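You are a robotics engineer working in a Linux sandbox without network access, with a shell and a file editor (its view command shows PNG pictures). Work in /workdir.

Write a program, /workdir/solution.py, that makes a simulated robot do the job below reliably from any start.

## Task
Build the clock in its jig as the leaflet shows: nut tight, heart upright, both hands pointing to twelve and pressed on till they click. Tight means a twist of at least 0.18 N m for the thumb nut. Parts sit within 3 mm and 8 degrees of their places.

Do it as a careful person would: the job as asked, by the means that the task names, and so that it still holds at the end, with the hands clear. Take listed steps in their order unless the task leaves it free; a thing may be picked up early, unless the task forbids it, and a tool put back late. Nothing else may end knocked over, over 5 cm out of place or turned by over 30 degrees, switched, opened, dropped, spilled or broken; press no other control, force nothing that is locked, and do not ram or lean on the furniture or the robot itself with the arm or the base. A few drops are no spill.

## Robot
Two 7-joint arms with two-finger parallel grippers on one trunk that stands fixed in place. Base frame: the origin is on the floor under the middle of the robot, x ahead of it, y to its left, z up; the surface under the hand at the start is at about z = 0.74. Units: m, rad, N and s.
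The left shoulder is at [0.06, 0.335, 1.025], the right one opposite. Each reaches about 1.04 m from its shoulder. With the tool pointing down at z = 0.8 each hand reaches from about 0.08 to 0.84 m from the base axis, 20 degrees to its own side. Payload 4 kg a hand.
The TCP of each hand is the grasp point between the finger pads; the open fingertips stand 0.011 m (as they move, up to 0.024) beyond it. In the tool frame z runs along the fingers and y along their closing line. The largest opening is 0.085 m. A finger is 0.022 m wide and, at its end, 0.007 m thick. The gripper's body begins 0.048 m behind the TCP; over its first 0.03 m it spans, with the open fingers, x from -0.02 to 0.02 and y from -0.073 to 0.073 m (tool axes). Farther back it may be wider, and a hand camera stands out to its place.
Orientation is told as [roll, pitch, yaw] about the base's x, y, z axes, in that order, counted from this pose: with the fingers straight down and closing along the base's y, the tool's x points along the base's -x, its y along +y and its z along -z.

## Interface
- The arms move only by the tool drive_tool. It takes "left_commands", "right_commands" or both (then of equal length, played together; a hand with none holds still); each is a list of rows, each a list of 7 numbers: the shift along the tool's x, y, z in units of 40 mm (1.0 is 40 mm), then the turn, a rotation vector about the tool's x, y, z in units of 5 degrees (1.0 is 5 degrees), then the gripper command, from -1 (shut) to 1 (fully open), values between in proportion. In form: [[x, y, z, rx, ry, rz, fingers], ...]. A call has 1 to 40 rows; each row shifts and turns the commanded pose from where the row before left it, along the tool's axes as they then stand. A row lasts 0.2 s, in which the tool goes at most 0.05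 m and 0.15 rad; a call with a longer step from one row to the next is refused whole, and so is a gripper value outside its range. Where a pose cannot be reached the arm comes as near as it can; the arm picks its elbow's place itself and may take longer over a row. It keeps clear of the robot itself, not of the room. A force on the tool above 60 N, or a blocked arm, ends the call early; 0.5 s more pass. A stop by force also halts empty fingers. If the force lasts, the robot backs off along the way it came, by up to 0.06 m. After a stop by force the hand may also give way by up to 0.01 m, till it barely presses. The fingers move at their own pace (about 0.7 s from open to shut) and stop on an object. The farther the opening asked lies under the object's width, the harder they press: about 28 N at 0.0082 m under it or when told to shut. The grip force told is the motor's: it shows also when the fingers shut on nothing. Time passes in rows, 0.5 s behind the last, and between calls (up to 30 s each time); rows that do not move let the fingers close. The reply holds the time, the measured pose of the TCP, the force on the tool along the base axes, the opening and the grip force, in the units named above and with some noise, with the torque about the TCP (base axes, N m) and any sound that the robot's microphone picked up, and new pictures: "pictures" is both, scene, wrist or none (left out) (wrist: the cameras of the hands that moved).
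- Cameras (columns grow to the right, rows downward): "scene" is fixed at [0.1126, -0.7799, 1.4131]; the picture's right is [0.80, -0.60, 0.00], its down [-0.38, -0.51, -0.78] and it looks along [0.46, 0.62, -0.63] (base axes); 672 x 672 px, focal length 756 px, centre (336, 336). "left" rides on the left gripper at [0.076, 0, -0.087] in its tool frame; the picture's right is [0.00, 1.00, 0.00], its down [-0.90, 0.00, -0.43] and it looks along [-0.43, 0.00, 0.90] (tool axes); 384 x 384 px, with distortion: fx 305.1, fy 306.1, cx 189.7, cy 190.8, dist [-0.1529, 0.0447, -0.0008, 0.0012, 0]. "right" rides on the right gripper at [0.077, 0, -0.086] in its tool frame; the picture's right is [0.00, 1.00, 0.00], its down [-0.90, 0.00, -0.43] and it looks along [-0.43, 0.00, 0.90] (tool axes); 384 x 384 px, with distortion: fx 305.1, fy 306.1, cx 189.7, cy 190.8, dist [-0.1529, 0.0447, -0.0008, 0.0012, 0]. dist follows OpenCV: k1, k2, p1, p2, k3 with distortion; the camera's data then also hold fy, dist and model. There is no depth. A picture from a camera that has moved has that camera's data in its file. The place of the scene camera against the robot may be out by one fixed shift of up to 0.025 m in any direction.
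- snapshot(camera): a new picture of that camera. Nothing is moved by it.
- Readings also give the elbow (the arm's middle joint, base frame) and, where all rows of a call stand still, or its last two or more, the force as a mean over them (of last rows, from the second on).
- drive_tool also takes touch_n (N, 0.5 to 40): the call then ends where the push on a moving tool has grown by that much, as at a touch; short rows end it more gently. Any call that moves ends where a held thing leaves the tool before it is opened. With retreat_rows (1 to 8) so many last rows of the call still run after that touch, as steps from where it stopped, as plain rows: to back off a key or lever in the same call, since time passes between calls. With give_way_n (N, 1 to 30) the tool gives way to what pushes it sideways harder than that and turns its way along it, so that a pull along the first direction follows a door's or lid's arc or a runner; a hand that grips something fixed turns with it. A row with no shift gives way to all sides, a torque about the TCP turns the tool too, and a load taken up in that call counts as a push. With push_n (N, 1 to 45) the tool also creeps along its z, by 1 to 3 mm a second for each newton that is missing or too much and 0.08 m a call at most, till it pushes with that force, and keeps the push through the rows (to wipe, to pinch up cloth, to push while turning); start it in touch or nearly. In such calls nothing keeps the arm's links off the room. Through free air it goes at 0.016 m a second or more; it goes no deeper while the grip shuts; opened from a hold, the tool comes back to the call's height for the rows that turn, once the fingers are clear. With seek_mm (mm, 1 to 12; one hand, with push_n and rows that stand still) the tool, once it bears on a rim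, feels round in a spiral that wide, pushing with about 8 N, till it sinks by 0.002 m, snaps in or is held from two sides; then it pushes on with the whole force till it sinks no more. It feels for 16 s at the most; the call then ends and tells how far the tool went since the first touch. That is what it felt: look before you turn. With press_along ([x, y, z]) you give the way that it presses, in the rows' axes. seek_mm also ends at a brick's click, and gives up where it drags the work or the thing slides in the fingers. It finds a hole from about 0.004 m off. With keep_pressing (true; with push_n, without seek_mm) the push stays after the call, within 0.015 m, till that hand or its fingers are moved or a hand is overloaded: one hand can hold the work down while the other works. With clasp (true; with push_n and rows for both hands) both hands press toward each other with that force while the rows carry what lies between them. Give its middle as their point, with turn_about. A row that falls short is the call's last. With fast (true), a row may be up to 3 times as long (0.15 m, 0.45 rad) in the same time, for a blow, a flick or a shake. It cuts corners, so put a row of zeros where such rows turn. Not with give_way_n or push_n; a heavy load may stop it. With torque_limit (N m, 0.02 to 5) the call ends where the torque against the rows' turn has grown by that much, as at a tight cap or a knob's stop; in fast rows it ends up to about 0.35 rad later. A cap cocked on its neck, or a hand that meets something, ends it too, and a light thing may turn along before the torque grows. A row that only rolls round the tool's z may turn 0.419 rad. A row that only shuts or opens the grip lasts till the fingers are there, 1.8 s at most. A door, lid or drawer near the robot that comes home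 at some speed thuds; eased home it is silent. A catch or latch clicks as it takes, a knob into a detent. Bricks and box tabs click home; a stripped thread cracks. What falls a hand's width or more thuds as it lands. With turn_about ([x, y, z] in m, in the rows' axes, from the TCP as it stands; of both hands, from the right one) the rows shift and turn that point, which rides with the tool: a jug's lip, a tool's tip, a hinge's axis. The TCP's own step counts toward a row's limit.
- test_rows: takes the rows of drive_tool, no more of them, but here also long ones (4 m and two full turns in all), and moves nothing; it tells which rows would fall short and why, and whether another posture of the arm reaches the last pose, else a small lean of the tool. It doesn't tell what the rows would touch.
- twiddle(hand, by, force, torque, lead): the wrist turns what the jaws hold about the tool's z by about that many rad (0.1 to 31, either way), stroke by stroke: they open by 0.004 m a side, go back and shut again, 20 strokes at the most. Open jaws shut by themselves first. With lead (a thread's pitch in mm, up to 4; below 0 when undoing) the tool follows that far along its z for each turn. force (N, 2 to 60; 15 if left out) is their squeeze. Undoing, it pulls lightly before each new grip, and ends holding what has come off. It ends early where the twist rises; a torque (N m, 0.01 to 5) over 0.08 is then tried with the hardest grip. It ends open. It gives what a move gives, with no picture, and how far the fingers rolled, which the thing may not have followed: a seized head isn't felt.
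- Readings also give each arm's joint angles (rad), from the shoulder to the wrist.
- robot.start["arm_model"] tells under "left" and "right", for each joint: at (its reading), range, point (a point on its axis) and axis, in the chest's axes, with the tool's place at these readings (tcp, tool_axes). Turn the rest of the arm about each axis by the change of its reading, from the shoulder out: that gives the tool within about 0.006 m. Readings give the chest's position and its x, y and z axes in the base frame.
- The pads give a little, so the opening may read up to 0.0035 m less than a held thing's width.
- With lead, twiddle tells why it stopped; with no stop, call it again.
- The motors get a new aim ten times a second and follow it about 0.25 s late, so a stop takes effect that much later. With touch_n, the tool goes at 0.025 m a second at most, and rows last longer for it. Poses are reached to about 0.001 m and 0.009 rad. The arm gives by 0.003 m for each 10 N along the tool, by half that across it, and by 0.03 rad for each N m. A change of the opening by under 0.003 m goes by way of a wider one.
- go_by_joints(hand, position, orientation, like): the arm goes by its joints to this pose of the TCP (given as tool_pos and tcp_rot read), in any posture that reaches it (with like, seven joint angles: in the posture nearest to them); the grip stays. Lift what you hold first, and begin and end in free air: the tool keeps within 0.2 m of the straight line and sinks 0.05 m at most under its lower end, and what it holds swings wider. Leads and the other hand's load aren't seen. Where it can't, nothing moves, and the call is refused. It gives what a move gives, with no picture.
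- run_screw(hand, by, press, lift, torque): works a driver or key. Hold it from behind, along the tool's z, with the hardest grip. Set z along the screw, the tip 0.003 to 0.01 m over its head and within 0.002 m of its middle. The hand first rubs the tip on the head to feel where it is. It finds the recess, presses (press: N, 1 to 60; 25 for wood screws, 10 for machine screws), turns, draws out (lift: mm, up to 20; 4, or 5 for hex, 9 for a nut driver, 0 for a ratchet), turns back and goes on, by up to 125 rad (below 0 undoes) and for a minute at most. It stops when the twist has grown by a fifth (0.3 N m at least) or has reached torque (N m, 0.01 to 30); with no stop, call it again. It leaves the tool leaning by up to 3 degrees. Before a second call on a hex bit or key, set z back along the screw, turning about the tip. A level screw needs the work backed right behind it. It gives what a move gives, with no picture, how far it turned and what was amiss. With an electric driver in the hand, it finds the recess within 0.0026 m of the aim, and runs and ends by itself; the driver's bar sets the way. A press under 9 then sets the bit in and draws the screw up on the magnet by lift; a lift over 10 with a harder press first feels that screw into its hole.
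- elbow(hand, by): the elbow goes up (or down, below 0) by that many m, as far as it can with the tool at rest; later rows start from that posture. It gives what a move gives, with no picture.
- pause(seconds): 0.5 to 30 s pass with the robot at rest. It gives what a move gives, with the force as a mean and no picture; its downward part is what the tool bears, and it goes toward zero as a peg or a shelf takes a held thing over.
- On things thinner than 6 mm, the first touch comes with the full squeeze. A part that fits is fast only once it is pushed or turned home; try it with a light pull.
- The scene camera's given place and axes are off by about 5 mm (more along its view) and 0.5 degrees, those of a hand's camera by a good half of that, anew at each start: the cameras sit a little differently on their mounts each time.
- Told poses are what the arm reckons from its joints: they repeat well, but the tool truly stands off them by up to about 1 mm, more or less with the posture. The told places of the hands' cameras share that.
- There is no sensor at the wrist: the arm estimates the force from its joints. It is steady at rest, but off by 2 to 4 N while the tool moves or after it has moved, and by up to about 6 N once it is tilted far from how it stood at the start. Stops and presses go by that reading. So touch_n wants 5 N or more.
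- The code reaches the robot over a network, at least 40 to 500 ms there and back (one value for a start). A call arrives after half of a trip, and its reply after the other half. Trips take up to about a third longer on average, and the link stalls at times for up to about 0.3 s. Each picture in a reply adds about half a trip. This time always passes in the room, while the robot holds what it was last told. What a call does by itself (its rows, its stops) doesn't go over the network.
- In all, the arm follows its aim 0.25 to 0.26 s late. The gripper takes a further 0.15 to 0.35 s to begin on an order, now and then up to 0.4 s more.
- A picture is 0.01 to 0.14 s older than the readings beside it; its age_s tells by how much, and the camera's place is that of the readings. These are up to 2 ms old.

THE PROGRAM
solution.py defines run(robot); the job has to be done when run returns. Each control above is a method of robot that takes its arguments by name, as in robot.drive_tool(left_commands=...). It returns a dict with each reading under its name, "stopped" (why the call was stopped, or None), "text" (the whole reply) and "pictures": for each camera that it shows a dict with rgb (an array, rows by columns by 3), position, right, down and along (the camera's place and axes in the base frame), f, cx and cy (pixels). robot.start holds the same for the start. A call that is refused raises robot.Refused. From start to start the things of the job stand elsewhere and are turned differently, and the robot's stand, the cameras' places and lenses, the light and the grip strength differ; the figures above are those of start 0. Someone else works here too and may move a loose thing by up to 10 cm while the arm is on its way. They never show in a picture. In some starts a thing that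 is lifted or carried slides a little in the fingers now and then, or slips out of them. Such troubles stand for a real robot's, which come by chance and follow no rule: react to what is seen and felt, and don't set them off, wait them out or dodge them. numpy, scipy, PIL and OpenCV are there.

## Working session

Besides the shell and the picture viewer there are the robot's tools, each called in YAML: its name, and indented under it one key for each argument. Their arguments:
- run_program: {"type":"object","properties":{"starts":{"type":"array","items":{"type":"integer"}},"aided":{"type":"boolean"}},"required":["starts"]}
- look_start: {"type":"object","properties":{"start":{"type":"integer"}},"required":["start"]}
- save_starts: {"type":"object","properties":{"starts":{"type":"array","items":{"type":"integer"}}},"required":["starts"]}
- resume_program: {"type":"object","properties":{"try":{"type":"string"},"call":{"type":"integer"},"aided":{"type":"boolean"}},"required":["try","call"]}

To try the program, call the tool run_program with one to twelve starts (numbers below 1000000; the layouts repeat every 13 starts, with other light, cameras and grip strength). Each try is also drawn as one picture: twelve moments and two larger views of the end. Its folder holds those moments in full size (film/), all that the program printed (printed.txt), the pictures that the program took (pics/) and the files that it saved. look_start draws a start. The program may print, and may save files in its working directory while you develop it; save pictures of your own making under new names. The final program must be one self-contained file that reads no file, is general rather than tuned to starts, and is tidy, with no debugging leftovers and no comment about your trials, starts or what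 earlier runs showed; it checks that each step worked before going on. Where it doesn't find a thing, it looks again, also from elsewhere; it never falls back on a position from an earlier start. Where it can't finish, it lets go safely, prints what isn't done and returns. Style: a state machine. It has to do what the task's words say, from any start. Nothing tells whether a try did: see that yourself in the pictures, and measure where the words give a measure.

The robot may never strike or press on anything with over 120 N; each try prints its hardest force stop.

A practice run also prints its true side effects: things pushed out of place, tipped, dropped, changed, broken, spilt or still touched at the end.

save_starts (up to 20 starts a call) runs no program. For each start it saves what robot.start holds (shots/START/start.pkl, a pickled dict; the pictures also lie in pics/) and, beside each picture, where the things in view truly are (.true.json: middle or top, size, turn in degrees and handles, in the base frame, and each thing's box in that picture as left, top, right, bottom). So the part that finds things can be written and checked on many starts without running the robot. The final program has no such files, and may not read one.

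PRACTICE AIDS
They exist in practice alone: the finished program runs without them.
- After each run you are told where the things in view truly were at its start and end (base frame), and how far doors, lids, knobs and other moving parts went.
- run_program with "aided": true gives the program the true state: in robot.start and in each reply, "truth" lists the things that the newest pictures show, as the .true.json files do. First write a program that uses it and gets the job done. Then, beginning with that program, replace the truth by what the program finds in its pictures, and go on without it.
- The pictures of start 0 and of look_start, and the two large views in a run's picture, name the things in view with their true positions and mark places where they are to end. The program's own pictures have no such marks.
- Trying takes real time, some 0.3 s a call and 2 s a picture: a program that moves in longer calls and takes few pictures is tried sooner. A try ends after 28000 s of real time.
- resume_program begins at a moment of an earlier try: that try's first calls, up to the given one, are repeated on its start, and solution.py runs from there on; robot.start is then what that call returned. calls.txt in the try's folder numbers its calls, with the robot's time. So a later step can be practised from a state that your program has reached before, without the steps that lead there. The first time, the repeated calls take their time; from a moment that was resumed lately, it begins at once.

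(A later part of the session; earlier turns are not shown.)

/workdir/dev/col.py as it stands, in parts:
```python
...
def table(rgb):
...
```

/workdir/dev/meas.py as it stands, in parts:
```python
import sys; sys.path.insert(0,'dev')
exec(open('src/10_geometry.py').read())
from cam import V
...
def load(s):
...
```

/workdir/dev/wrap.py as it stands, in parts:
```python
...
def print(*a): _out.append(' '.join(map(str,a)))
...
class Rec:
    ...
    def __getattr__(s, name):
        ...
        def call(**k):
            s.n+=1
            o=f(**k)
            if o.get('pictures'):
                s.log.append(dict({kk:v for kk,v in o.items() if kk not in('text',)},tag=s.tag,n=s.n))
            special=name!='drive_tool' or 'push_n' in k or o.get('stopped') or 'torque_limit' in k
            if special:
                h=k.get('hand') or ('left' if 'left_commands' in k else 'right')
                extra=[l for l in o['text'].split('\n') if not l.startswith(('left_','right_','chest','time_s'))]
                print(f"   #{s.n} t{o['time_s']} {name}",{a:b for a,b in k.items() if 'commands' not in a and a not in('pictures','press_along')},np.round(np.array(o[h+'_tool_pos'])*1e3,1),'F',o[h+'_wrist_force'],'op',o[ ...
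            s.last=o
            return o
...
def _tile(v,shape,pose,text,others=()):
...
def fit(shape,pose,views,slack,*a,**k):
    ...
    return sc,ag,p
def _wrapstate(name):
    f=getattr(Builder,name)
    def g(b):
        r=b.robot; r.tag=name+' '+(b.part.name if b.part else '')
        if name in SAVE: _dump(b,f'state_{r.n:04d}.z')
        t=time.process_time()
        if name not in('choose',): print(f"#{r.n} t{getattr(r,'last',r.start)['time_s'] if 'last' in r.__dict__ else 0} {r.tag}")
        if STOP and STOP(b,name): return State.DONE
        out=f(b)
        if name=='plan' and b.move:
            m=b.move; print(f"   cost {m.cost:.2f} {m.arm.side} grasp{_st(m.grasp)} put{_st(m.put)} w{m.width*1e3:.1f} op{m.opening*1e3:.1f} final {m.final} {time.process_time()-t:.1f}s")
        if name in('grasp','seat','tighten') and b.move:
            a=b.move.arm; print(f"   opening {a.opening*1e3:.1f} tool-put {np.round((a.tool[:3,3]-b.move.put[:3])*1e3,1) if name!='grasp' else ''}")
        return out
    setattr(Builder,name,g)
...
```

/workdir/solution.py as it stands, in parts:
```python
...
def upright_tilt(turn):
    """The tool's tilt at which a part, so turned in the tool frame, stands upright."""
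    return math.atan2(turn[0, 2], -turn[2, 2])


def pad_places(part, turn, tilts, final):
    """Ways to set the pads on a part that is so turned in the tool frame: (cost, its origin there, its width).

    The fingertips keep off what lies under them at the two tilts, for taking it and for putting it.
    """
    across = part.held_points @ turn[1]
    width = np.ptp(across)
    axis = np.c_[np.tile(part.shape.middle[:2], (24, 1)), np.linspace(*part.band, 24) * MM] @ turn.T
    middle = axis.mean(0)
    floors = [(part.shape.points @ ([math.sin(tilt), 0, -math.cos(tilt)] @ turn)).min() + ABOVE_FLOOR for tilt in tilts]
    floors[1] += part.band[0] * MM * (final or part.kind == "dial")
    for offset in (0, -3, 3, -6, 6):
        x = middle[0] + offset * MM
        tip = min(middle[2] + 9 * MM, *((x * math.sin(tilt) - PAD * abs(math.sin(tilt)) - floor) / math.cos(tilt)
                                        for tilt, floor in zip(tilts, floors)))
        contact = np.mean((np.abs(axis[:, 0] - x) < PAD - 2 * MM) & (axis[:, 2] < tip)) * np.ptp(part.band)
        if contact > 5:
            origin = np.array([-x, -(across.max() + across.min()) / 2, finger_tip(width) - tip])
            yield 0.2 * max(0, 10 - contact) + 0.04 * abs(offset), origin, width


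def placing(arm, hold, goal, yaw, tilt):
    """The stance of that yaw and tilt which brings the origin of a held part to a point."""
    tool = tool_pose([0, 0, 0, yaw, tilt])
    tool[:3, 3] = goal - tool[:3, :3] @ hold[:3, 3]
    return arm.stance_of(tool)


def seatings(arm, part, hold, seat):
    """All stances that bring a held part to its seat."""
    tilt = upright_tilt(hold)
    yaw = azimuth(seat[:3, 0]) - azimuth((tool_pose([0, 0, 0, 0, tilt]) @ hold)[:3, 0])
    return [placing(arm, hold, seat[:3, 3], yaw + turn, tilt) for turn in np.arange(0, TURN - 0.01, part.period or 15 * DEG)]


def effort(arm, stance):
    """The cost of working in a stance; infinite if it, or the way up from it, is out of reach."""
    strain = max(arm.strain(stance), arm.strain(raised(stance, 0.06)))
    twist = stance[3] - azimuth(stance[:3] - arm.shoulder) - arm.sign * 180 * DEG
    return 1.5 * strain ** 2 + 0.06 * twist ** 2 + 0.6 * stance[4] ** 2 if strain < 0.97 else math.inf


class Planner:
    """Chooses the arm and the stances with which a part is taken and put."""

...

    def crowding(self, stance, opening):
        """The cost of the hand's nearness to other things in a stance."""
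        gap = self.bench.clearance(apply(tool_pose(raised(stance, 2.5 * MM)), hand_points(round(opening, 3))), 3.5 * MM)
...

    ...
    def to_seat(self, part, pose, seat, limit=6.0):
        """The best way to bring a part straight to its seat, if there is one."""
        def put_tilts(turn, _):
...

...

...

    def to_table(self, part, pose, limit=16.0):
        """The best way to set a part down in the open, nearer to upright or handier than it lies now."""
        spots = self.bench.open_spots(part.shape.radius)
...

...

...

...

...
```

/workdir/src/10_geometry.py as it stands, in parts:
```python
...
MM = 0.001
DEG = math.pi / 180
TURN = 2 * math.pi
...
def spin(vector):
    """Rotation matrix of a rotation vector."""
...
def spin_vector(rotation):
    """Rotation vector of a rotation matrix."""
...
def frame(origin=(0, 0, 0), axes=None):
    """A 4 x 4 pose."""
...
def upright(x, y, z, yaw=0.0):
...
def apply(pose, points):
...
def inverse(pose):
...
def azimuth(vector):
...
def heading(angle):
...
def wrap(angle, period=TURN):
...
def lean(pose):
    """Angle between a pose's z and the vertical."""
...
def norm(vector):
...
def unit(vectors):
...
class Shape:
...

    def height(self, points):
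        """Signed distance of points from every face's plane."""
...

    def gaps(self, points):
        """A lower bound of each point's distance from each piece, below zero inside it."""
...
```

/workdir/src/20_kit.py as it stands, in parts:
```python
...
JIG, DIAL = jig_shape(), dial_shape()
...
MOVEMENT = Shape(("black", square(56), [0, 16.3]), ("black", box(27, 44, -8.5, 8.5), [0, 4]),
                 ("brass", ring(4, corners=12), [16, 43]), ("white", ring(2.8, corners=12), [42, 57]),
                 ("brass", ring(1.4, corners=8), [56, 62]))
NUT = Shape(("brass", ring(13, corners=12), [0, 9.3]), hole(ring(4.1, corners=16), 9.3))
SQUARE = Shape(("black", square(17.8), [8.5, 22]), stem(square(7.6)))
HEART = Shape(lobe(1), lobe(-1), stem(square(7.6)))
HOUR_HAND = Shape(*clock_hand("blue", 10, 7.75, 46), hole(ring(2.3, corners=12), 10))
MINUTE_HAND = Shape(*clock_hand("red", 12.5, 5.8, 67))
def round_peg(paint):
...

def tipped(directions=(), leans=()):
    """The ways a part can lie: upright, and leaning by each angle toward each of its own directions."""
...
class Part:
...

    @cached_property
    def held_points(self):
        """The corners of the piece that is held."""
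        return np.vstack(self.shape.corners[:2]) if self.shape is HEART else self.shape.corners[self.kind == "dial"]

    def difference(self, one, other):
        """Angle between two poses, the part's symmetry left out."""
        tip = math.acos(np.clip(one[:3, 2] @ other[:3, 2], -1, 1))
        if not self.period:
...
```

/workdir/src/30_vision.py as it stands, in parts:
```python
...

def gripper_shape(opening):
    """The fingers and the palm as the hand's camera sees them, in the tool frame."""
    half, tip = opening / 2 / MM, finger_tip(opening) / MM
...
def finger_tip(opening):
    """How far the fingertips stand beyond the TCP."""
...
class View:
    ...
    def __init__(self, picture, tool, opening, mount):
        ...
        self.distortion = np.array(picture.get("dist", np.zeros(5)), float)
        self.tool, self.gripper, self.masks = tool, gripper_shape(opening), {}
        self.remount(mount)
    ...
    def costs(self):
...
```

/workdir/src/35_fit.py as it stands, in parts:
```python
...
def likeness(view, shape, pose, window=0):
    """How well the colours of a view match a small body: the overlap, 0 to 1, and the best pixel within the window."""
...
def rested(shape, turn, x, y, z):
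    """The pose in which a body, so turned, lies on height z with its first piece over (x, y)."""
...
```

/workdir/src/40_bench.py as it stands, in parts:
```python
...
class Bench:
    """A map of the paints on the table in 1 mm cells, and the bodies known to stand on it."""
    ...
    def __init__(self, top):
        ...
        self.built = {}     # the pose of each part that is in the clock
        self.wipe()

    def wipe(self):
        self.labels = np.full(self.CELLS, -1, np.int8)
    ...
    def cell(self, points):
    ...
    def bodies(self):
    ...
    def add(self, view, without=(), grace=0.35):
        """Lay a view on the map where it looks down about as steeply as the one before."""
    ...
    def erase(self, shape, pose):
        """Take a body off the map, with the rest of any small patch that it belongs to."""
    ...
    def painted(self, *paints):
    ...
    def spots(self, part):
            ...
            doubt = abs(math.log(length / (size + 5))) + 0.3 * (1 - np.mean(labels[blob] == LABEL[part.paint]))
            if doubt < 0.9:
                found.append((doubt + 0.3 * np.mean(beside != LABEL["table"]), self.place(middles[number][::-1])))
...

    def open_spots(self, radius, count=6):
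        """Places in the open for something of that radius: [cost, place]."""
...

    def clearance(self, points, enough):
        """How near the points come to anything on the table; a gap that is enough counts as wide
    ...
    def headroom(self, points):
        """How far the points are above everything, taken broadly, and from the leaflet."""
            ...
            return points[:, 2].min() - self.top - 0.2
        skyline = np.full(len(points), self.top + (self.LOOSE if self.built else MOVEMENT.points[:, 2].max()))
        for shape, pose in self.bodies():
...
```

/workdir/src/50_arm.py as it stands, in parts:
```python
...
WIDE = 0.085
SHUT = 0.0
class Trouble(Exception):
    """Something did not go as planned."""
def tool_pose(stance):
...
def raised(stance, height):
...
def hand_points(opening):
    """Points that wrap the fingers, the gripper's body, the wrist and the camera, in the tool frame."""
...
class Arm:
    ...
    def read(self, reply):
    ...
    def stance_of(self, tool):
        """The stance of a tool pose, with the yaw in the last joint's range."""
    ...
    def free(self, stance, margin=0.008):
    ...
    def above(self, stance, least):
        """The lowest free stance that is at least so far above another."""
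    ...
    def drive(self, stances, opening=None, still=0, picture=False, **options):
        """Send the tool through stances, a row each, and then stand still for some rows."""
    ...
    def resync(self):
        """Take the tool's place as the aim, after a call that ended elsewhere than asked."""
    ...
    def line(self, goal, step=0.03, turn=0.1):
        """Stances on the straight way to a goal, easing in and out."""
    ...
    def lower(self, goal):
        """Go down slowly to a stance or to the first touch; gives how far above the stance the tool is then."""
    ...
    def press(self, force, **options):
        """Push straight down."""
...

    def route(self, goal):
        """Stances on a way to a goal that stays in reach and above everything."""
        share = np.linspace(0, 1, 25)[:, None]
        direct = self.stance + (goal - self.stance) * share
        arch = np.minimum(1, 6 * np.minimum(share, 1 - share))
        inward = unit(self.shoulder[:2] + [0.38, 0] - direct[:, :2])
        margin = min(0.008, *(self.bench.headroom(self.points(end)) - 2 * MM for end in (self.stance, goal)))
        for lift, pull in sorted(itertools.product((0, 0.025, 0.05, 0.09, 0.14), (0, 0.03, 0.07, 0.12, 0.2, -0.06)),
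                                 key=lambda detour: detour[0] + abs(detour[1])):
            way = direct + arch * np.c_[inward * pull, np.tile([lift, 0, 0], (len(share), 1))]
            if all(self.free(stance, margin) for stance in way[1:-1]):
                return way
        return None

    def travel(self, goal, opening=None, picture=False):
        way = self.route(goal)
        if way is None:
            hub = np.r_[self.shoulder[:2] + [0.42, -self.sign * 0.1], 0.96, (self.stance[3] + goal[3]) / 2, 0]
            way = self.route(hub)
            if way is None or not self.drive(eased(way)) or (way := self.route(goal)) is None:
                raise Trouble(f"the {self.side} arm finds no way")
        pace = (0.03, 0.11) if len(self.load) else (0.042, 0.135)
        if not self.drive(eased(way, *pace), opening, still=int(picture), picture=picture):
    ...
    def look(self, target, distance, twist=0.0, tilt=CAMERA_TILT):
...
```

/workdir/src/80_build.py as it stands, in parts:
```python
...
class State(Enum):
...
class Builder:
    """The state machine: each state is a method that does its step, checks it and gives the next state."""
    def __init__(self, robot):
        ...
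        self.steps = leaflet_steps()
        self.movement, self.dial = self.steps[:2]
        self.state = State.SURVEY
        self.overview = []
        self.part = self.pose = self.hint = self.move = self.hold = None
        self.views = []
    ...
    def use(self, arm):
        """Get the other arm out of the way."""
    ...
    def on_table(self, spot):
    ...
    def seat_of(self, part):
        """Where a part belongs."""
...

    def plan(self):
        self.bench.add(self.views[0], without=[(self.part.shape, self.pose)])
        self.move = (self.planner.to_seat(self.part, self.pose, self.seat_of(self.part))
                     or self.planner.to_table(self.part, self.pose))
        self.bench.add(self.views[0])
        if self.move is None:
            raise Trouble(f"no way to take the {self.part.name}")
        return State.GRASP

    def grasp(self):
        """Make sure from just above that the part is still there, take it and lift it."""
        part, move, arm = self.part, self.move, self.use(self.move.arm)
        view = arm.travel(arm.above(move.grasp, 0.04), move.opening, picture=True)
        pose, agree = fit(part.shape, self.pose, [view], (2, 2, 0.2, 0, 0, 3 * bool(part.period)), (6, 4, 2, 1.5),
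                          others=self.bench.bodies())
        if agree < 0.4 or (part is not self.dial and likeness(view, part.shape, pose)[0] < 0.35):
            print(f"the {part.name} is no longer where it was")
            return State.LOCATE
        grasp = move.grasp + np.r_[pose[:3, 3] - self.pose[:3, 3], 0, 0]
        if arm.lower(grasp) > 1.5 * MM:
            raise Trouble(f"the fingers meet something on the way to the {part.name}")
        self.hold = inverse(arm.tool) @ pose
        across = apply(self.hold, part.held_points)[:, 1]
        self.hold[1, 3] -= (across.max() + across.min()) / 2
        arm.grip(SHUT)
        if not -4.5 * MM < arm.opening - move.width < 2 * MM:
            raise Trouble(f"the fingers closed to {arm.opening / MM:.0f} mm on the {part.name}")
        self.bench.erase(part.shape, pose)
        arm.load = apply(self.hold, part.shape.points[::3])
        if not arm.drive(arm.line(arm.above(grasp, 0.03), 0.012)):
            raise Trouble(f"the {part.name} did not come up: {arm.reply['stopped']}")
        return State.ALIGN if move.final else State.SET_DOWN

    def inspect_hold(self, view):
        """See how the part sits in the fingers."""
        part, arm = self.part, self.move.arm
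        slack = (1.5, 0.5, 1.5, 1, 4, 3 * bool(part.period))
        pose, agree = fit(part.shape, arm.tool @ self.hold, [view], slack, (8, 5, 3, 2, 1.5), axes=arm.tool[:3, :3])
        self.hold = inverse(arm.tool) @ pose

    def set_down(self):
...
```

```bash
cd /workdir; python3 - <<'E'
p='src/20_kit.py'; s=open(p).read()
a=s.index('def tipped(')
s=s[:a]+'''def tipped(directions, leans):
    """The turns of a part that leans by each angle toward each of its own directions; both in degrees."""
    return [spin(heading((direction + 90) * DEG) * angle * DEG) for angle in leans
            for direction in directions[:1 if angle in (0, 180) else None]]


@dataclass
class Grip:
    """A way for the pads to hold a part."""

    angle: float            # direction (degrees) of the closing line in the part; None if any will do
    band: tuple             # the pads touch between these heights (mm)
    pieces: tuple = (0,)    # the pieces of its shape that they touch
    anchor: tuple = (0, 0)  # the middle of the touch (mm), seen from above
    seats: bool = True      # whether it can be seated so


@dataclass(eq=False)
class Part:
    name: str
    kind: str
    shape: Shape
    period: float           # the turn about its axis after which it is the same; 0 if it is round
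    rests: list             # the ways it can lie
    grips: list
    tilts: tuple            # least and most tilt (degrees) of the tool that seats it
    seat: float             # height (mm) of its place above the underside of the dial
    entry: float            # how far (mm) above its place it first meets the clock
    force: float            # the push (N) that takes it home
    basin: float = 45       # let go leaning by less than this (degrees), it comes to rest upright
    hour: int = 0

    @property
    def paint(self):
        return self.shape.paints[0]

    def span(self, grip, turn):
        """From where to where the part, so turned in the tool frame, reaches along the closing line."""
        across = np.vstack([self.shape.corners[piece] for piece in grip.pieces]) @ turn[1]
        return across.min(), across.max()

    def difference(self, one, other):
        """Angle between two poses, the part's symmetry left out."""
        tip = math.acos(np.clip(one[:3, 2] @ other[:3, 2], -1, 1))
        if not self.period:
            return tip
        return max(tip, abs(wrap(azimuth(other[:3, :3].T @ one[:3, 0]), self.period)))


def peg(name, shape, period, sides, grips, hour):
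    return Part(f"{name} peg at {hour}", "peg", shape, period, tipped(sides, (0, 48, 90, 180)), grips,
                tilts=(-35, 40), seat=1.5, entry=8.5, force=10, basin=3, hour=hour)


def hand(name, shape, height, seat):
    grips = [Grip(angle, (0, height)) for angle in (78, 90, 102)] + [Grip(0, (-0.6, 5.4), (0, 1), seats=False)]
    return Part(name, "hand", shape, TURN, tipped([90, -90], [0, 90, 180]), grips,
                tilts=(-12, 32), seat=seat, entry=45.7 - seat, force=20, basin=35)


def leaflet_steps():
    """The parts in the order in which the leaflet adds them."""
    edges = [Grip(90 - angle, (0, 16.3), anchor=20 * side * heading(angle * DEG)[:2], seats=False)
             for angle in (0, 90) for side in (1, -1)]
    colours = (("teal", 5), ("green", 4), ("yellow", 2), ("orange", 1), ("brown", 11), ("pink", 10), ("purple", 8), ("blue", 7))
    return [Part("movement", "movement", MOVEMENT, TURN, tipped([90, 180, 270], [0, 90]) + tipped([0, 90, 180, 270], [122]),
                 [Grip(90, (0, 16.3)), *edges], tilts=(-12, 32), seat=-16.3, entry=10, force=8),
            Part("dial", "dial", DIAL, TURN, [], [Grip(None, (10, 19.3), (1,))], tilts=(-12, 25), seat=0, entry=45.7, force=8),
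            Part("thumb nut", "nut", NUT, TURN / 12, tipped([15], [0, 90]), [Grip(angle, (0, 9.3)) for angle in range(15, 180, 30)],
                 tilts=(-25, 32), seat=26.7, entry=19, force=4),
            *(peg("square", SQUARE, TURN / 4, [0], [Grip(angle, (8.5, 22)) for angle in (0, 90)], hour) for hour in (3, 6, 9)),
            peg("heart", HEART, TURN, range(0, 360, 45), [Grip(angle, (8.5, 22), (0, 1)) for angle in (0, 45, 90, 135)], 12),
            *(peg(paint, round_peg(paint), 0, [0], [Grip(None, (8.5, 21.3))], hour) for paint, hour in colours),
            hand("hour hand", HOUR_HAND, 10, 30.5), hand("minute hand", MINUTE_HAND, 12.5, 41.5)]
'''
open(p,'w').write(s)

p='src/10_geometry.py'; s=open(p).read()
s=s.replace('''    def height(self, points):''','''    @cached_property
    def wire(self):
        """Points along all edges, 3 mm apart or so."""
        shares = np.linspace(0, 1, 24)[:, None, None]
        points = (self.ends[:, 0] * shares + self.ends[:, 1] * (1 - shares)).reshape(-1, 3)
        return points[np.unique(np.round(points / (3 * MM)), axis=0, return_index=True)[1]]

    def height(self, points):''')
open(p,'w').write(s)

p='src/30_vision.py'; s=open(p).read()
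s=s.replace("def gripper_shape(opening):","@cache\ndef gripper_shape(opening):")
s=s.replace("tool, gripper_shape(opening), {}","tool, gripper_shape(round(opening, 4)), {}")
open(p,'w').write(s)

p='src/35_fit.py'; s=open(p).read()
s+='''

def find_hold(part, hold, view):
    """How a part sits in the fingers now, wherever it has slid: its pose in the tool frame, and the agreement."""
    axes, held = view.tool[:3, :3], view.tool @ hold
    pivot = apply(held, part.shape.middle)
    twists = (0, -11, 11) if part.kind in ("dial", "hand") or part.shape is HEART else (0,)
    results = []
    for sink, pitch, twist in itertools.product((0, 4, 8, 12), (0, -10, 10), twists):
        start = frame(pivot - sink * MM * Z, spin(axes[:, 1] * pitch * DEG) @ spin(held[:3, 2] * twist * DEG)) @ frame(-pivot) @ held
        slack = (2, 0.6, 2, 1, 5, 6 if len(twists) > 1 else 1)
        pose, agree = fit(part.shape, start, [view], slack, (10, 6, 3, 2, 1.5), axes=axes)
        slide = norm(apply(pose, part.shape.middle) - pivot) / MM + 0.5 * part.difference(pose, held) / DEG
        colour = 0 if part.kind == "dial" else likeness(view, part.shape, pose)[0]
        results.append((agree + 0.5 * colour - 0.01 * min(slide, 8), agree, pose))
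    _, agree, pose = max(results, key=lambda result: result[0])
    return inverse(view.tool) @ pose, agree
'''
open(p,'w').write(s)

p='src/50_arm.py'; s=open(p).read()
a=s.index('    def route(self, goal):'); b=s.index('    def travel(self')
s=s[:a]+'''    def route(self, goal):
        """Stances on a way to a goal that stays in reach and low, but above everything."""
        change = goal - self.stance
        share = np.linspace(0, 1, 8 + round(norm(change[:3]) / 0.02 + norm(change[3:]) / 0.25))[:, None]
        direct = self.stance + change * share
        arch = np.minimum(1, 5 * np.minimum(share, 1 - share))
        inward = unit(self.shoulder[:2] + [0.38, 0] - direct[:, :2])
        margin = min(0.008, *(self.bench.headroom(self.points(end)) - 2 * MM for end in (self.stance, goal)))
        apart = np.abs(share - share.T) * len(share)
        for pull in (0, 0.03, 0.07, -0.06, 0.12, 0.2):
            way = direct + arch * np.c_[inward * pull, np.zeros((len(share), 3))]
            for _ in range(3):
                lack = np.array([margin - self.bench.headroom(self.points(stance)) for stance in way])
                if lack.max() <= 0:
                    break
                way[1:-1, 2] += np.maximum(np.where(lack > 0, lack + 2 * MM, 0) - 0.012 * np.maximum(apart - 1, 0), 0).max(1)[1:-1]
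            if all(self.free(stance, margin) for stance in way[1:-1]):
                return way
        return None

'''+s[b:]
s=s.replace("pace = (0.03, 0.11) if len(self.load)","pace = (0.022, 0.11) if len(self.load)")
open(p,'w').write(s)

p='src/40_bench.py'; s=open(p).read()
s=s.replace("self.top + (self.LOOSE if self.built else MOVEMENT.points[:, 2].max()))","self.top + self.tallest)")
s=s.replace("        self.wipe()\n\n    def wipe","        self.tallest = 62 * MM      # of the loose things\n        self.wipe()\n\n    def wipe")
s=s.replace("if doubt < 0.9:","if doubt < 0.75:")
a=s.index('    def open_spots('); b=s.index('    def clearance(')
s=s[:a]+'''    def open_spots(self, radius, near, shoulder):
        """Places in the open and in easy reach of a shoulder, for something of that radius: (cost, place)."""
        other = cv2.morphologyEx(1 - self.painted("table"), cv2.MORPH_OPEN, np.ones((5, 5)))
        places = np.mgrid[0.36:0.74:0.01, -0.62:0.2:0.01].reshape(2, -1).T
        room = np.minimum(cv2.distanceTransform(1 - other, cv2.DIST_L2, 5)[self.cell(places)] * MM,
                          np.linalg.norm(places - self.jig[:2, 3], axis=1) - 0.11) - radius
        cost = (20 * np.maximum(0.06 - room, 0) + 200 * np.maximum(0.02 - room, 0) + 1.5 * np.linalg.norm(places - near, axis=1)
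                + 30 * np.maximum(np.abs(np.linalg.norm(places - shoulder[:2], axis=1) - 0.53) - 0.1, 0))
        spots = []
        for _ in range(6):
            spots.append((cost.min(), places[cost.argmin()]))
            cost = np.where(np.linalg.norm(places - spots[-1][1], axis=1) < 0.08, np.inf, cost)
        return spots

'''+s[b:]
open(p,'w').write(s)
E
cat > src/60_plan.py <<'E'

# ---------------------------------------------------------------- planning

PAD = 11 * MM               # half the width of a finger
ABOVE_FLOOR = 1.6 * MM      # the fingertips stay so far above what lies under them
TILTS = np.array([-35, -25, -12, 0, 12, 22, 32, 42, 55, 65]) * DEG


@dataclass
class Move:
    """How a part is to be taken and where it is to be put."""

    cost: float
    arm: Arm
    grip: Grip
    grasp: np.ndarray       # the stance in which the fingers close
    hold: np.ndarray        # the part's pose in the tool frame
    width: float
    put_tilt: float
    final: bool             # whether it goes to its seat or onto the table
    opening: float = WIDE
    put: np.ndarray = None  # the stance in which the fingers open again


def closing_yaws(grip, pose):
    """Yaws of the tool whose closing line crosses a part as the grip wants it."""
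    if grip.angle is not None:
        lines = [pose[:3, :3] @ heading(grip.angle * DEG)]
    elif abs(pose[2, 2]) > 0.997:
        lines = [heading(angle * DEG) for angle in range(0, 180, 15)]
    else:
        lines = [unit(np.cross(Z, pose[:3, 2]))]
    return [azimuth(line) + side * 90 * DEG for line in lines if abs(line[2]) < 0.3 for side in (1, -1)]


def upright_tilt(turn):
    """The tool's tilt at which a part, so turned in the tool frame, stands upright."""
    return math.atan2(turn[0, 2], -turn[2, 2])


def pad_places(part, grip, turn, tilt, put_tilt, final):
    """Ways to set the pads on a part that is so turned in the tool frame: (cost, its origin there, its width).

    The fingertips keep off what lies under them when it is taken, and when it is seated or stood up.
    """
    low, high = part.span(grip, turn)
    touch = np.c_[np.tile(grip.anchor, (24, 1)), np.linspace(*grip.band, 24)] * MM @ turn.T
    middle = touch.mean(0)
    floors = []
    for angle, raised_by in [(tilt, part.kind == "dial"), (put_tilt, final)][:1 + (final or part.kind == "peg")]:
        up = [math.sin(angle), 0, -math.cos(angle)] @ turn
        under = grip.band[0] * MM if raised_by else (part.shape.points @ up).min()
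        floors.append((math.sin(angle), math.cos(angle), under + ABOVE_FLOOR))
    for offset in (0, -3, 3, -6, 6):
        x = middle[0] + offset * MM
        tip = min(middle[2] + 9 * MM, *((x * s - PAD * abs(s) - floor) / c for s, c, floor in floors))
        share = np.mean((np.abs(touch[:, 0] - x) < PAD - 2 * MM) & (touch[:, 2] < tip))
        if share * np.ptp(grip.band) > 5:
            origin = np.array([-x, -(low + high) / 2, finger_tip(high - low) - tip])
            yield 2.5 * max(0, 0.85 - share) + 0.04 * abs(offset) + 1.5 * (not grip.seats), origin, high - low


def placing(arm, hold, goal, yaw, tilt):
    """The stance of that yaw and tilt which brings the origin of a held part to a point."""
    tool = tool_pose([0, 0, 0, yaw, tilt])
    tool[:3, 3] = goal - tool[:3, :3] @ hold[:3, 3]
    return arm.stance_of(tool)


def seatings(arm, part, hold, seat):
    """All stances that bring a held part to its seat."""
    tilt = upright_tilt(hold)
    yaw = azimuth(seat[:3, 0]) - azimuth((tool_pose([0, 0, 0, 0, tilt]) @ hold)[:3, 0])
    return [placing(arm, hold, seat[:3, 3], yaw + turn, tilt) for turn in np.arange(0, TURN - 0.01, part.period or 15 * DEG)]


def effort(arm, stance):
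    """The cost of working in a stance; infinite if it, or the way up from it, is out of reach."""
    strain = max(arm.strain(stance), arm.strain(raised(stance, 0.06)))
    twist = stance[3] - azimuth(stance[:3] - arm.shoulder) - arm.sign * 180 * DEG
    return 1.5 * strain ** 2 + 0.06 * twist ** 2 + 0.6 * stance[4] ** 2 if strain < 0.97 else math.inf


class Planner:
    """Chooses the arm and the stances with which a part is taken and put."""

    def __init__(self, arms, bench):
        self.arms, self.bench = arms, bench
        self.failed = []    # stances in which taking something went wrong

    def crowding(self, stance, opening):
        """The cost of the hand's nearness to other things in a stance."""
        gap = self.bench.clearance(apply(tool_pose(raised(stance, 2.5 * MM)), hand_points(round(opening, 3))), 3.5 * MM)
        return 0.0 if gap > 0.008 else 12 * ((0.008 - gap) / 0.008) ** 4

    def grasps(self, part, pose, final):
        """The ways to take a part, as moves that have no end yet."""
        for grip in part.grips:
            for yaw, tilt in itertools.product(closing_yaws(grip, pose) if grip.seats or not final else (), TILTS):
                axes = tool_pose([0, 0, 0, yaw, tilt])[:3, :3]
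                turn = axes.T @ pose[:3, :3]
                for more, put_tilt in self.put_tilts(part, turn, final):
                    for cost, origin, width in pad_places(part, grip, turn, tilt, put_tilt, final):
                        for arm in self.arms:
                            grasp = arm.stance_of(frame(pose[:3, 3] - axes @ origin, axes))
                            again = sum(norm(grasp[:2] - old[:2]) < 0.02 and norm(wrap(grasp[3:] - old[3:])) < 0.3
                                        for old in self.failed)
                            yield Move(cost + more + effort(arm, grasp) + arm.shyness + 2 * again,
                                       arm, grip, grasp, frame(origin, turn), width, put_tilt, final)

    @staticmethod
    def put_tilts(part, turn, final):
        """Tilts with which a part, so turned in the tool frame, may be put, and the cost of what is then left to do."""
        standing = upright_tilt(turn)
        if final:
            return [(0, standing)] if part.tilts[0] - 5 < standing / DEG < part.tilts[1] + 5 else []
        options = []
        for cost, wanted, basin in ((0, standing, part.basin), (4, standing + 90 * DEG, 12), (4, standing - 90 * DEG, 12)):
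            tilt = np.clip(wrap(wanted), TILTS[0] - 3 * DEG, TILTS[-1])
            if abs(wrap(wanted - tilt)) < basin * DEG:
                options.append((cost + 2 * abs(wrap(wanted - tilt)), tilt))
        return options

    def table_puts(self, part, move, spots):
        """Stances that set a held part down at one of the spots, with their costs."""
        arm, hand = move.arm, hand_points(round(move.width + 6 * MM, 3))
        for yaw in np.arange(12) * 30 * DEG:
            tool = tool_pose([0, 0, 0, yaw, move.put_tilt])
            pose = tool @ move.hold
            fall = max(0.0, apply(pose, part.shape.points)[:, 2].min() - apply(tool, hand)[:, 2].min() + MM)
            for cost, spot in spots if fall < (MM if part.kind == "peg" else 15 * MM) else ():
                goal = rested(part.shape, pose[:3, :3], *spot, self.bench.top + fall)
                stance = placing(arm, move.hold, goal[:3, 3], yaw, move.put_tilt)
                bearing = azimuth(goal[:3, 3] - self.arms[0].shoulder)
                if lean(goal) > 60 * DEG:
                    cost += 2 * wrap(azimuth(-goal[:3, 2]) - bearing) ** 2
                elif part.kind in ("movement", "hand"):
                    cost += 0.3 * wrap(azimuth(goal[:3, 0]) - bearing) ** 2
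                yield cost + effort(arm, stance) + 50 * fall, stance

    def best_put(self, move, puts, limit):
        """The cheapest of the puts with the room for the hand counted in, if it costs less than the limit."""
        best = None
        for cost, put in sorted(puts, key=lambda option: option[0]):
            if cost >= limit:
                break
            cost += self.crowding(put, move.width + 6 * MM)
            if cost < limit:
                best, limit = (cost, put), cost - 0.05
        return best

    def cheapest(self, part, moves, puts, limit):
        best = None
        for move in sorted(moves, key=lambda move: move.cost):
            if move.cost >= limit:
                break
            crowding, move.opening = min((self.crowding(move.grasp, opening) + extra, opening) for opening, extra in
                                         ((min(move.width + 9 * MM, WIDE), 0.0), (move.width + 5 * MM, 0.3)))
            move.cost += crowding
            if move.cost >= limit or gripper_shape(round(move.opening, 3)).gaps(apply(move.hold, part.shape.wire)).min() < MM:
                continue
            if option := self.best_put(move, puts(move), limit - move.cost):
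                move.cost, move.put = move.cost + option[0], option[1]
                best, limit = move, move.cost - 0.1
        return best

    def to_seat(self, part, pose, seat, limit):
        """The best way to bring a part straight to its seat, if there is one."""
        def puts(move):
            return [(effort(move.arm, stance), stance) for stance in seatings(move.arm, part, move.hold, seat)]

        return self.cheapest(part, self.grasps(part, pose, True), puts, limit)

    def to_table(self, part, pose, limit):
        """The best way to set a part down in the open, nearer to upright or handier than it lies now."""
        spots = self.bench.open_spots(part.shape.radius, pose[:2, 3], self.arms[0].shoulder)
        return self.cheapest(part, self.grasps(part, pose, False), lambda move: self.table_puts(part, move, spots), limit)
E
python3 - <<'E'
p='/workdir/src/80_build.py'; s=open(p).read()
s=s[:s.index('    def plan(self):')]
s=s.replace("self.hint = self.move = self.hold = None","self.hint = self.move = None")
s+='''    def plan(self):
        """Choose a move to the seat or, if there is no good one, to a handier place on the table."""
        part, pose = self.part, self.pose
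        self.bench.add(self.views[0], without=[(part.shape, pose)])
        self.move = self.planner.to_seat(part, pose, self.seat_of(part), 6) or self.planner.to_table(part, pose, 20)
        self.bench.add(self.views[0])
        if self.move is None:
            raise Trouble(f"there is no way to take the {part.name}")
        return State.GRASP

    def grasp(self):
        """Make sure from just above that the part is still there, take it and lift it."""
        part, move, arm = self.part, self.move, self.use(self.move.arm)
        view = arm.travel(arm.above(move.grasp, 0.04), move.opening, picture=True)
        pose, agree = fit(part.shape, self.pose, [view], (2, 2, 0.2, 0, 0, 2 * bool(part.period)), (6, 4, 2, 1.5),
                          others=self.bench.bodies())
        if agree < 0.4 or (part is not self.dial and likeness(view, part.shape, pose)[0] < 0.35):
            print(f"the {part.name} is no longer where it was")
            return State.LOCATE
        grasp = arm.stance_of(pose @ inverse(move.hold))
        self.planner.failed.append(grasp)
        if arm.lower(grasp) > 1.5 * MM:
            raise Trouble(f"the fingers meet something on the way to the {part.name}")
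        move.hold[(0, 2), 3] = (inverse(arm.tool) @ pose)[(0, 2), 3]
        arm.grip(SHUT)
        if not -4.5 * MM < arm.opening - move.width < 2 * MM:
            raise Trouble(f"the fingers closed to {arm.opening / MM:.0f} mm on the {part.name}")
        self.planner.failed.pop()
        self.bench.erase(part.shape, pose)
        self.bench.tallest = Bench.LOOSE
        arm.load = apply(move.hold, part.shape.points[::3])
        if not arm.drive(arm.line(arm.above(grasp, 0.03), 0.012)):
            raise Trouble(f"the {part.name} did not come up: {arm.reply['stopped']}")
        return State.ALIGN if move.final else State.SET_DOWN

    def carry(self, height):
        """Bring the part over where it is to be put, and see how it sits in the fingers there."""
        part, move, arm = self.part, self.move, self.move.arm
        view = arm.travel(arm.above(move.put, height), picture=True)
        move.hold, agree = find_hold(part, move.hold, view)
        arm.load = apply(move.hold, part.shape.points[::3])
        return view

    def set_down(self):
        """Put the part on the table, to be taken anew."""
        part, move, arm = self.part, self.move, self.move.arm
        self.carry(0.03)
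        put = move.put.copy()
        if abs(upright_tilt(move.hold) - put[4]) < 15 * DEG and part.kind == "peg":
            put[4] = upright_tilt(move.hold)
        put = raised(put, self.bench.top - arm.points(put)[:, 2].min())
        arm.lower(raised(put, -MM))
        self.hint = apply(arm.tool @ move.hold, part.shape.middle)[:2]
        self.release()
        return State.LOCATE

    def release(self):
        arm = self.move.arm
        arm.grip(min(self.move.width + 6 * MM, WIDE))
        arm.load = arm.load[:0]
        arm.drive(arm.line(arm.above(arm.stance, 0.04), 0.01), still=1, picture=True)
        return arm.view()

    def align(self):
        """Bring the part just over its seat, and aim anew by a picture of both."""
        part, move, arm = self.part, self.move, self.move.arm
        view = self.carry((part.entry + 12) * MM)
        seat = self.seat_of(part)
        if part is not self.dial:
            shape, known = (JIG, self.bench.jig) if part is self.movement else (DIAL, self.bench.built[self.dial])
            others = [body for body in self.bench.bodies() if body[0] is not shape] + [(part.shape, arm.tool @ move.hold)]
            seen, agree = fit(shape, known, [view], (1.5, 1.5, 0.5, 0, 0, 0.4), (6, 4, 2, 1.5), others=others)
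            if agree > 0.4:
                seat = seen @ inverse(known) @ seat
        move.put = min(seatings(arm, part, move.hold, seat), key=lambda stance: abs(stance[3] - move.put[3]))
        arm.drive(arm.line(np.r_[move.put[:2], arm.stance[2], move.put[3:]]))
        return State.SEAT

    def seat(self):
        """Lower the part into its seat, feel for the way in if it stands on a rim, and press it home."""
        part, arm, put = self.part, self.move.arm, self.move.put
        for _ in range(3):
            if arm.lower(np.r_[arm.stance[:2], put[2] - 3 * MM, put[3:]]) < 6 * MM:
                break
            arm.press(10, seek_mm=4)
        arm.press(part.force)
        return State.CHECK

    def tighten(self):
        arm = self.use(self.right)
        dial = self.bench.built[self.dial]
        stance = arm.stance_of(tool_pose([*apply(dial, [0, 0, 19.3 * MM + finger_tip(0.025) + 2.5 * MM]), math.pi, 0]))
        arm.travel(arm.above(stance, 0.03), 0.036, picture=True)
        arm.lower(stance)
        for _ in range(3):
            arm.read(self.robot.twiddle(hand=arm.side, by=12, force=15, torque=0.25))
            arm.resync()
            arm.drive([], 0.036, still=1, picture=True)
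            fit(NUT, dial @ upright(0, 0, 23 * MM), [arm.view()], (0.5, 0.5, 5, 0, 0, 10), (10, 6, 3, 2))
        self.release()
        return State.CHOOSE

    def check(self):
        """Let go, and see that the part sits where it belongs."""
        part = self.part
        views = [self.release()]
        seat = self.seat_of(part)
        if part in (self.movement, self.dial):
            views = [self.use(self.right).look(seat[:3, 3], 0.2, twist * DEG, tilt * DEG) for twist, tilt in ((0, 25), (-60, 5))]
        pose, agree = fit(part.shape, seat, views, (1, 1, 2, 0, 0, 3 * bool(part.period)), others=self.bench.bodies())
        if agree < 0.5:
            raise Trouble(f"the {part.name} is not in its place")
        self.bench.built[part] = pose
        return State.TIGHTEN if part.kind == "nut" else State.CHOOSE

    def recover(self):
        """Get the hands free and clear, and look around where things went wrong."""
        if self.troubles > 6:
            return State.DONE
        arm = self.move.arm
        if len(arm.load) and arm.opening > self.move.width - 6 * MM:
            return State.DONE
        arm.load = arm.load[:0]
        arm.drive(arm.line(arm.above(arm.stance, 0.03), 0.01), min(self.move.width + 6 * MM, WIDE))
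        self.bench.add(arm.look(self.on_table(arm.stance), 0.3))
        return State.LOCATE

    def finish(self):
        for arm in self.arms:
            arm.travel(arm.home, WIDE)
        return State.DONE


def run(robot):
    Builder(robot).run()
'''
open(p,'w').write(s)
p='/workdir/dev/wrap.py'; s=open(p).read()
s=s.replace("def _wrapstate(name):",'''_hold=find_hold
def _truth(reply,part):
    T=reply.get('truth') or []; T=T['things'] if isinstance(T,dict) else T
    return T
def find_hold(part,hold,view,*a,**k):
    _quiet[0]+=1; t=time.process_time()
    try: h,ag=_hold(part,hold,view,*a,**k)
    finally: _quiet[0]-=1
    r=_rec[0]
    if r:
        p=view.tool@h; pts=part.shape.points; c=apply(p,(pts.min(0)+pts.max(0))/2)
        tr=[t for t in _truth(r.last,part) if norm(t['centre']-c)<0.02]
        tr=f"truth-fit {np.round((tr[0]['centre']-c)@view.tool[:3,:3]*1e3,1)} tilt {tr[0]['tilt']} yaw {wrap((tr[0]['yaw']+90)*DEG-azimuth(p[:3,0]),part.period or 1e-3)/DEG:.0f}" if tr else ''
        print(f"   #{r.n} hold d{np.round((apply(h,part.shape.middle)-apply(hold,part.shape.middle))*1e3,1)} w{np.round(spin_vector(h[:3,:3]@hold[:3,:3].T)/DEG,1)} lean {lean(p)/DEG:.0f} ag {ag:.2f} {time.process_time()-t:.1f}s {tr}")
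        _tile(view,part.shape,p,f"{r.n} hold {ag:.2f}"); r.log[-1]['hold']=(part.name,hold.copy(),np.array(view.pose))
    return h,ag
def _wrapstate(name):''')
s=s.replace("extra=[l for l in o['text'].split('\\n') if not l.startswith(('left_','right_','chest','time_s'))]","extra=[l.split('; the commanded')[0] for l in o['text'].split('\\n') if not l.startswith(('left_','right_','chest','time_s','left joints','right joints'))]")
s=s.replace("' | '.join(extra)[:400])","' | '.join(extra).replace('the force on the tool changed by as much as was asked','TOUCH').replace(' hand)',')')[:400])")
open(p,'w').write(s)
E
./build.sh "STOP=lambda b,n: n=='locate' and b.part.name=='square peg at 6'"
```

```text
1631 solution.py
```

run_program:
  starts: [1,3]
  aided: true

```text
start 1: the program ran to its end; ended at 480 s after 94 calls; force stops 0; side effects: none; picture: runs/010_start1/film.png
truly, at the start (base frame, m): clock movement middle [0.396, 0.039, 0.771], turned -162.0 degrees; clock dial middle [0.581, -0.523, 0.749], turned -126.0 degrees; round peg middle [0.438, -0.117, 0.752], turned 81.0 degrees; heart peg middle [0.425, 0.17, 0.751], turned -103.0 degrees; round peg middle [0.485, 0.036, 0.752], turned -142.0 degrees; round peg middle [0.795, 0.297, 0.752], turned -87.0 degrees; square peg middle [0.413, -0.045, 0.751], turned 161.0 degrees; round peg middle [0.677, 0.003, 0.752], turned -74.0 degrees; round peg middle [0.555, 0.314, 0.752], turned -133.0 degrees; square peg middle [0.532, -0.007, 0.751], turned 30.0 degrees; round peg middle [0.744, -0.03, 0.752], turned 47.0 degrees; square peg middle [0.622, -0.044, 0.751], turned 46.0 degrees; round peg middle [0.802, 0.096, 0.752], turned 103.0 degrees; round peg middle [0.485,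 0.106, 0.752], turned -70.0 degrees; thumb nut middle [0.751, -0.278, 0.744], turned 159.0 degrees; hour hand middle [0.69, -0.069, 0.745], turned 91.0 degrees
truly, at the end (base frame, m): clock movement middle [0.622, -0.18, 0.781], turned -90.0 degrees; clock dial middle [0.614, -0.181, 0.775], turned -91.0 degrees; round peg middle [0.438, -0.117, 0.752], turned 81.0 degrees; heart peg middle [0.425, 0.17, 0.751], turned -103.0 degrees; round peg middle [0.485, 0.036, 0.752], turned -142.0 degrees; round peg middle [0.795, 0.297, 0.752], turned -87.0 degrees; square peg middle [0.46, -0.067, 0.751], turned 161.0 degrees; round peg middle [0.677, 0.003, 0.752], turned -74.0 degrees; square peg middle [0.532, -0.007, 0.751], turned 30.0 degrees; square peg middle [0.612, -0.261, 0.778], turned 0.0 degrees; round peg middle [0.802, 0.096, 0.752], turned 103.0 degrees; round peg middle [0.485, 0.106, 0.752], turned -70.0 degrees; thumb nut middle [0.614, -0.18, 0.79], turned -82.0 degrees; minute hand middle [0.486, -0.265, 0.746], turned 40.0 degrees; leaflet middle [0.895, -0.155, 0.873], turned -89.0 degrees; peg holder middle [0.629, 0.15, 0.747], turned -90.0 degrees
the square peg at 3 is no longer where it was
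calls 94 cpu 19 built 4

start 3: the program ran to its end; ended at 0 s after 0 calls; force stops 0; side effects: none; picture: runs/010_start3/film.png
truly, at the start (base frame, m): clock movement middle [0.409, -0.159, 0.771], turned 119.0 degrees; clock dial middle [0.477, -0.54, 0.749], turned -154.0 degrees; round peg middle [0.43, 0.113, 0.752], turned 22.0 degrees; heart peg middle [0.732, 0.192, 0.751], turned -48.0 degrees; round peg middle [0.487, -0.377, 0.752], turned -180.0 degrees; round peg middle [0.577, -0.102, 0.752], turned 61.0 degrees; square peg middle [0.502, -0.249, 0.751], turned 135.0 degrees; round peg middle [0.687, -0.121, 0.752], turned -159.0 degrees; round peg middle [0.735, 0.12, 0.752], turned 13.0 degrees; square peg middle [0.643, -0.103, 0.751], turned 39.0 degrees; round peg middle [0.777, -0.044, 0.752], turned 36.0 degrees; square peg middle [0.788, 0.12, 0.751], turned 37.0 degrees; round peg middle [0.62, 0.24, 0.752], turned 127.0 degrees; round peg middle [0.75, -0.203, 0.752], turned -18.0 degrees; thumb nut middle [0.524, -0.131, 0.744], turned -84.0 degrees; hour hand middle [0.752, -0.321, 0.745], turned 133.0 degrees
truly, at the end (base frame, m): clock movement middle [0.409, -0.159, 0.771], turned 119.0 degrees; clock dial middle [0.477, -0.54, 0.749], turned -154.0 degrees; round peg middle [0.43, 0.113, 0.752], turned 22.0 degrees; heart peg middle [0.732, 0.192, 0.751], turned -48.0 degrees; round peg middle [0.487, -0.377, 0.752], turned -180.0 degrees; round peg middle [0.577, -0.102, 0.752], turned 61.0 degrees; square peg middle [0.502, -0.249, 0.751], turned 135.0 degrees; round peg middle [0.687, -0.121, 0.752], turned -159.0 degrees; round peg middle [0.735, 0.12, 0.752], turned 13.0 degrees; square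 peg middle [0.643, -0.103, 0.751], turned 39.0 degrees; round peg middle [0.777, -0.044, 0.752], turned 36.0 degrees; square peg middle [0.788, 0.12, 0.751], turned 37.0 degrees; round peg middle [0.62, 0.24, 0.752], turned 127.0 degrees; round peg middle [0.75, -0.203, 0.752], turned -18.0 degrees; thumb nut middle [0.524, -0.131, 0.744], turned -84.0 degrees; hour hand middle [0.752, -0.321, 0.745], turned 133.0 degrees
Traceback (most recent call last):
  File "solution.py", line 1621, in run
    b.run()
    ~~~~~^^
  File "solution.py", line 1247, in run
    self.state = getattr(self, self.state.name.lower())()
                 ~~~~~~~~~~~~~~~~~~~~~~~~~~~~~~~~~~~~~~^^
  File "solution.py", line 1607, in g
    out=f(b)
  File "solution.py", line 1482, in recover
    arm = self.move.arm
          ^^^^^^^^^^^^^
AttributeError: 'NoneType' object has no attribute 'arm'

SURVEY: the right arm finds no way
Traceback (most recent call last):
  File "solution.py", line 1621, in run
    b.run()
    ~~~~~^^
  File "solution.py", line 1247, in run
    self.st
calls 0 cpu 1 built 0
```

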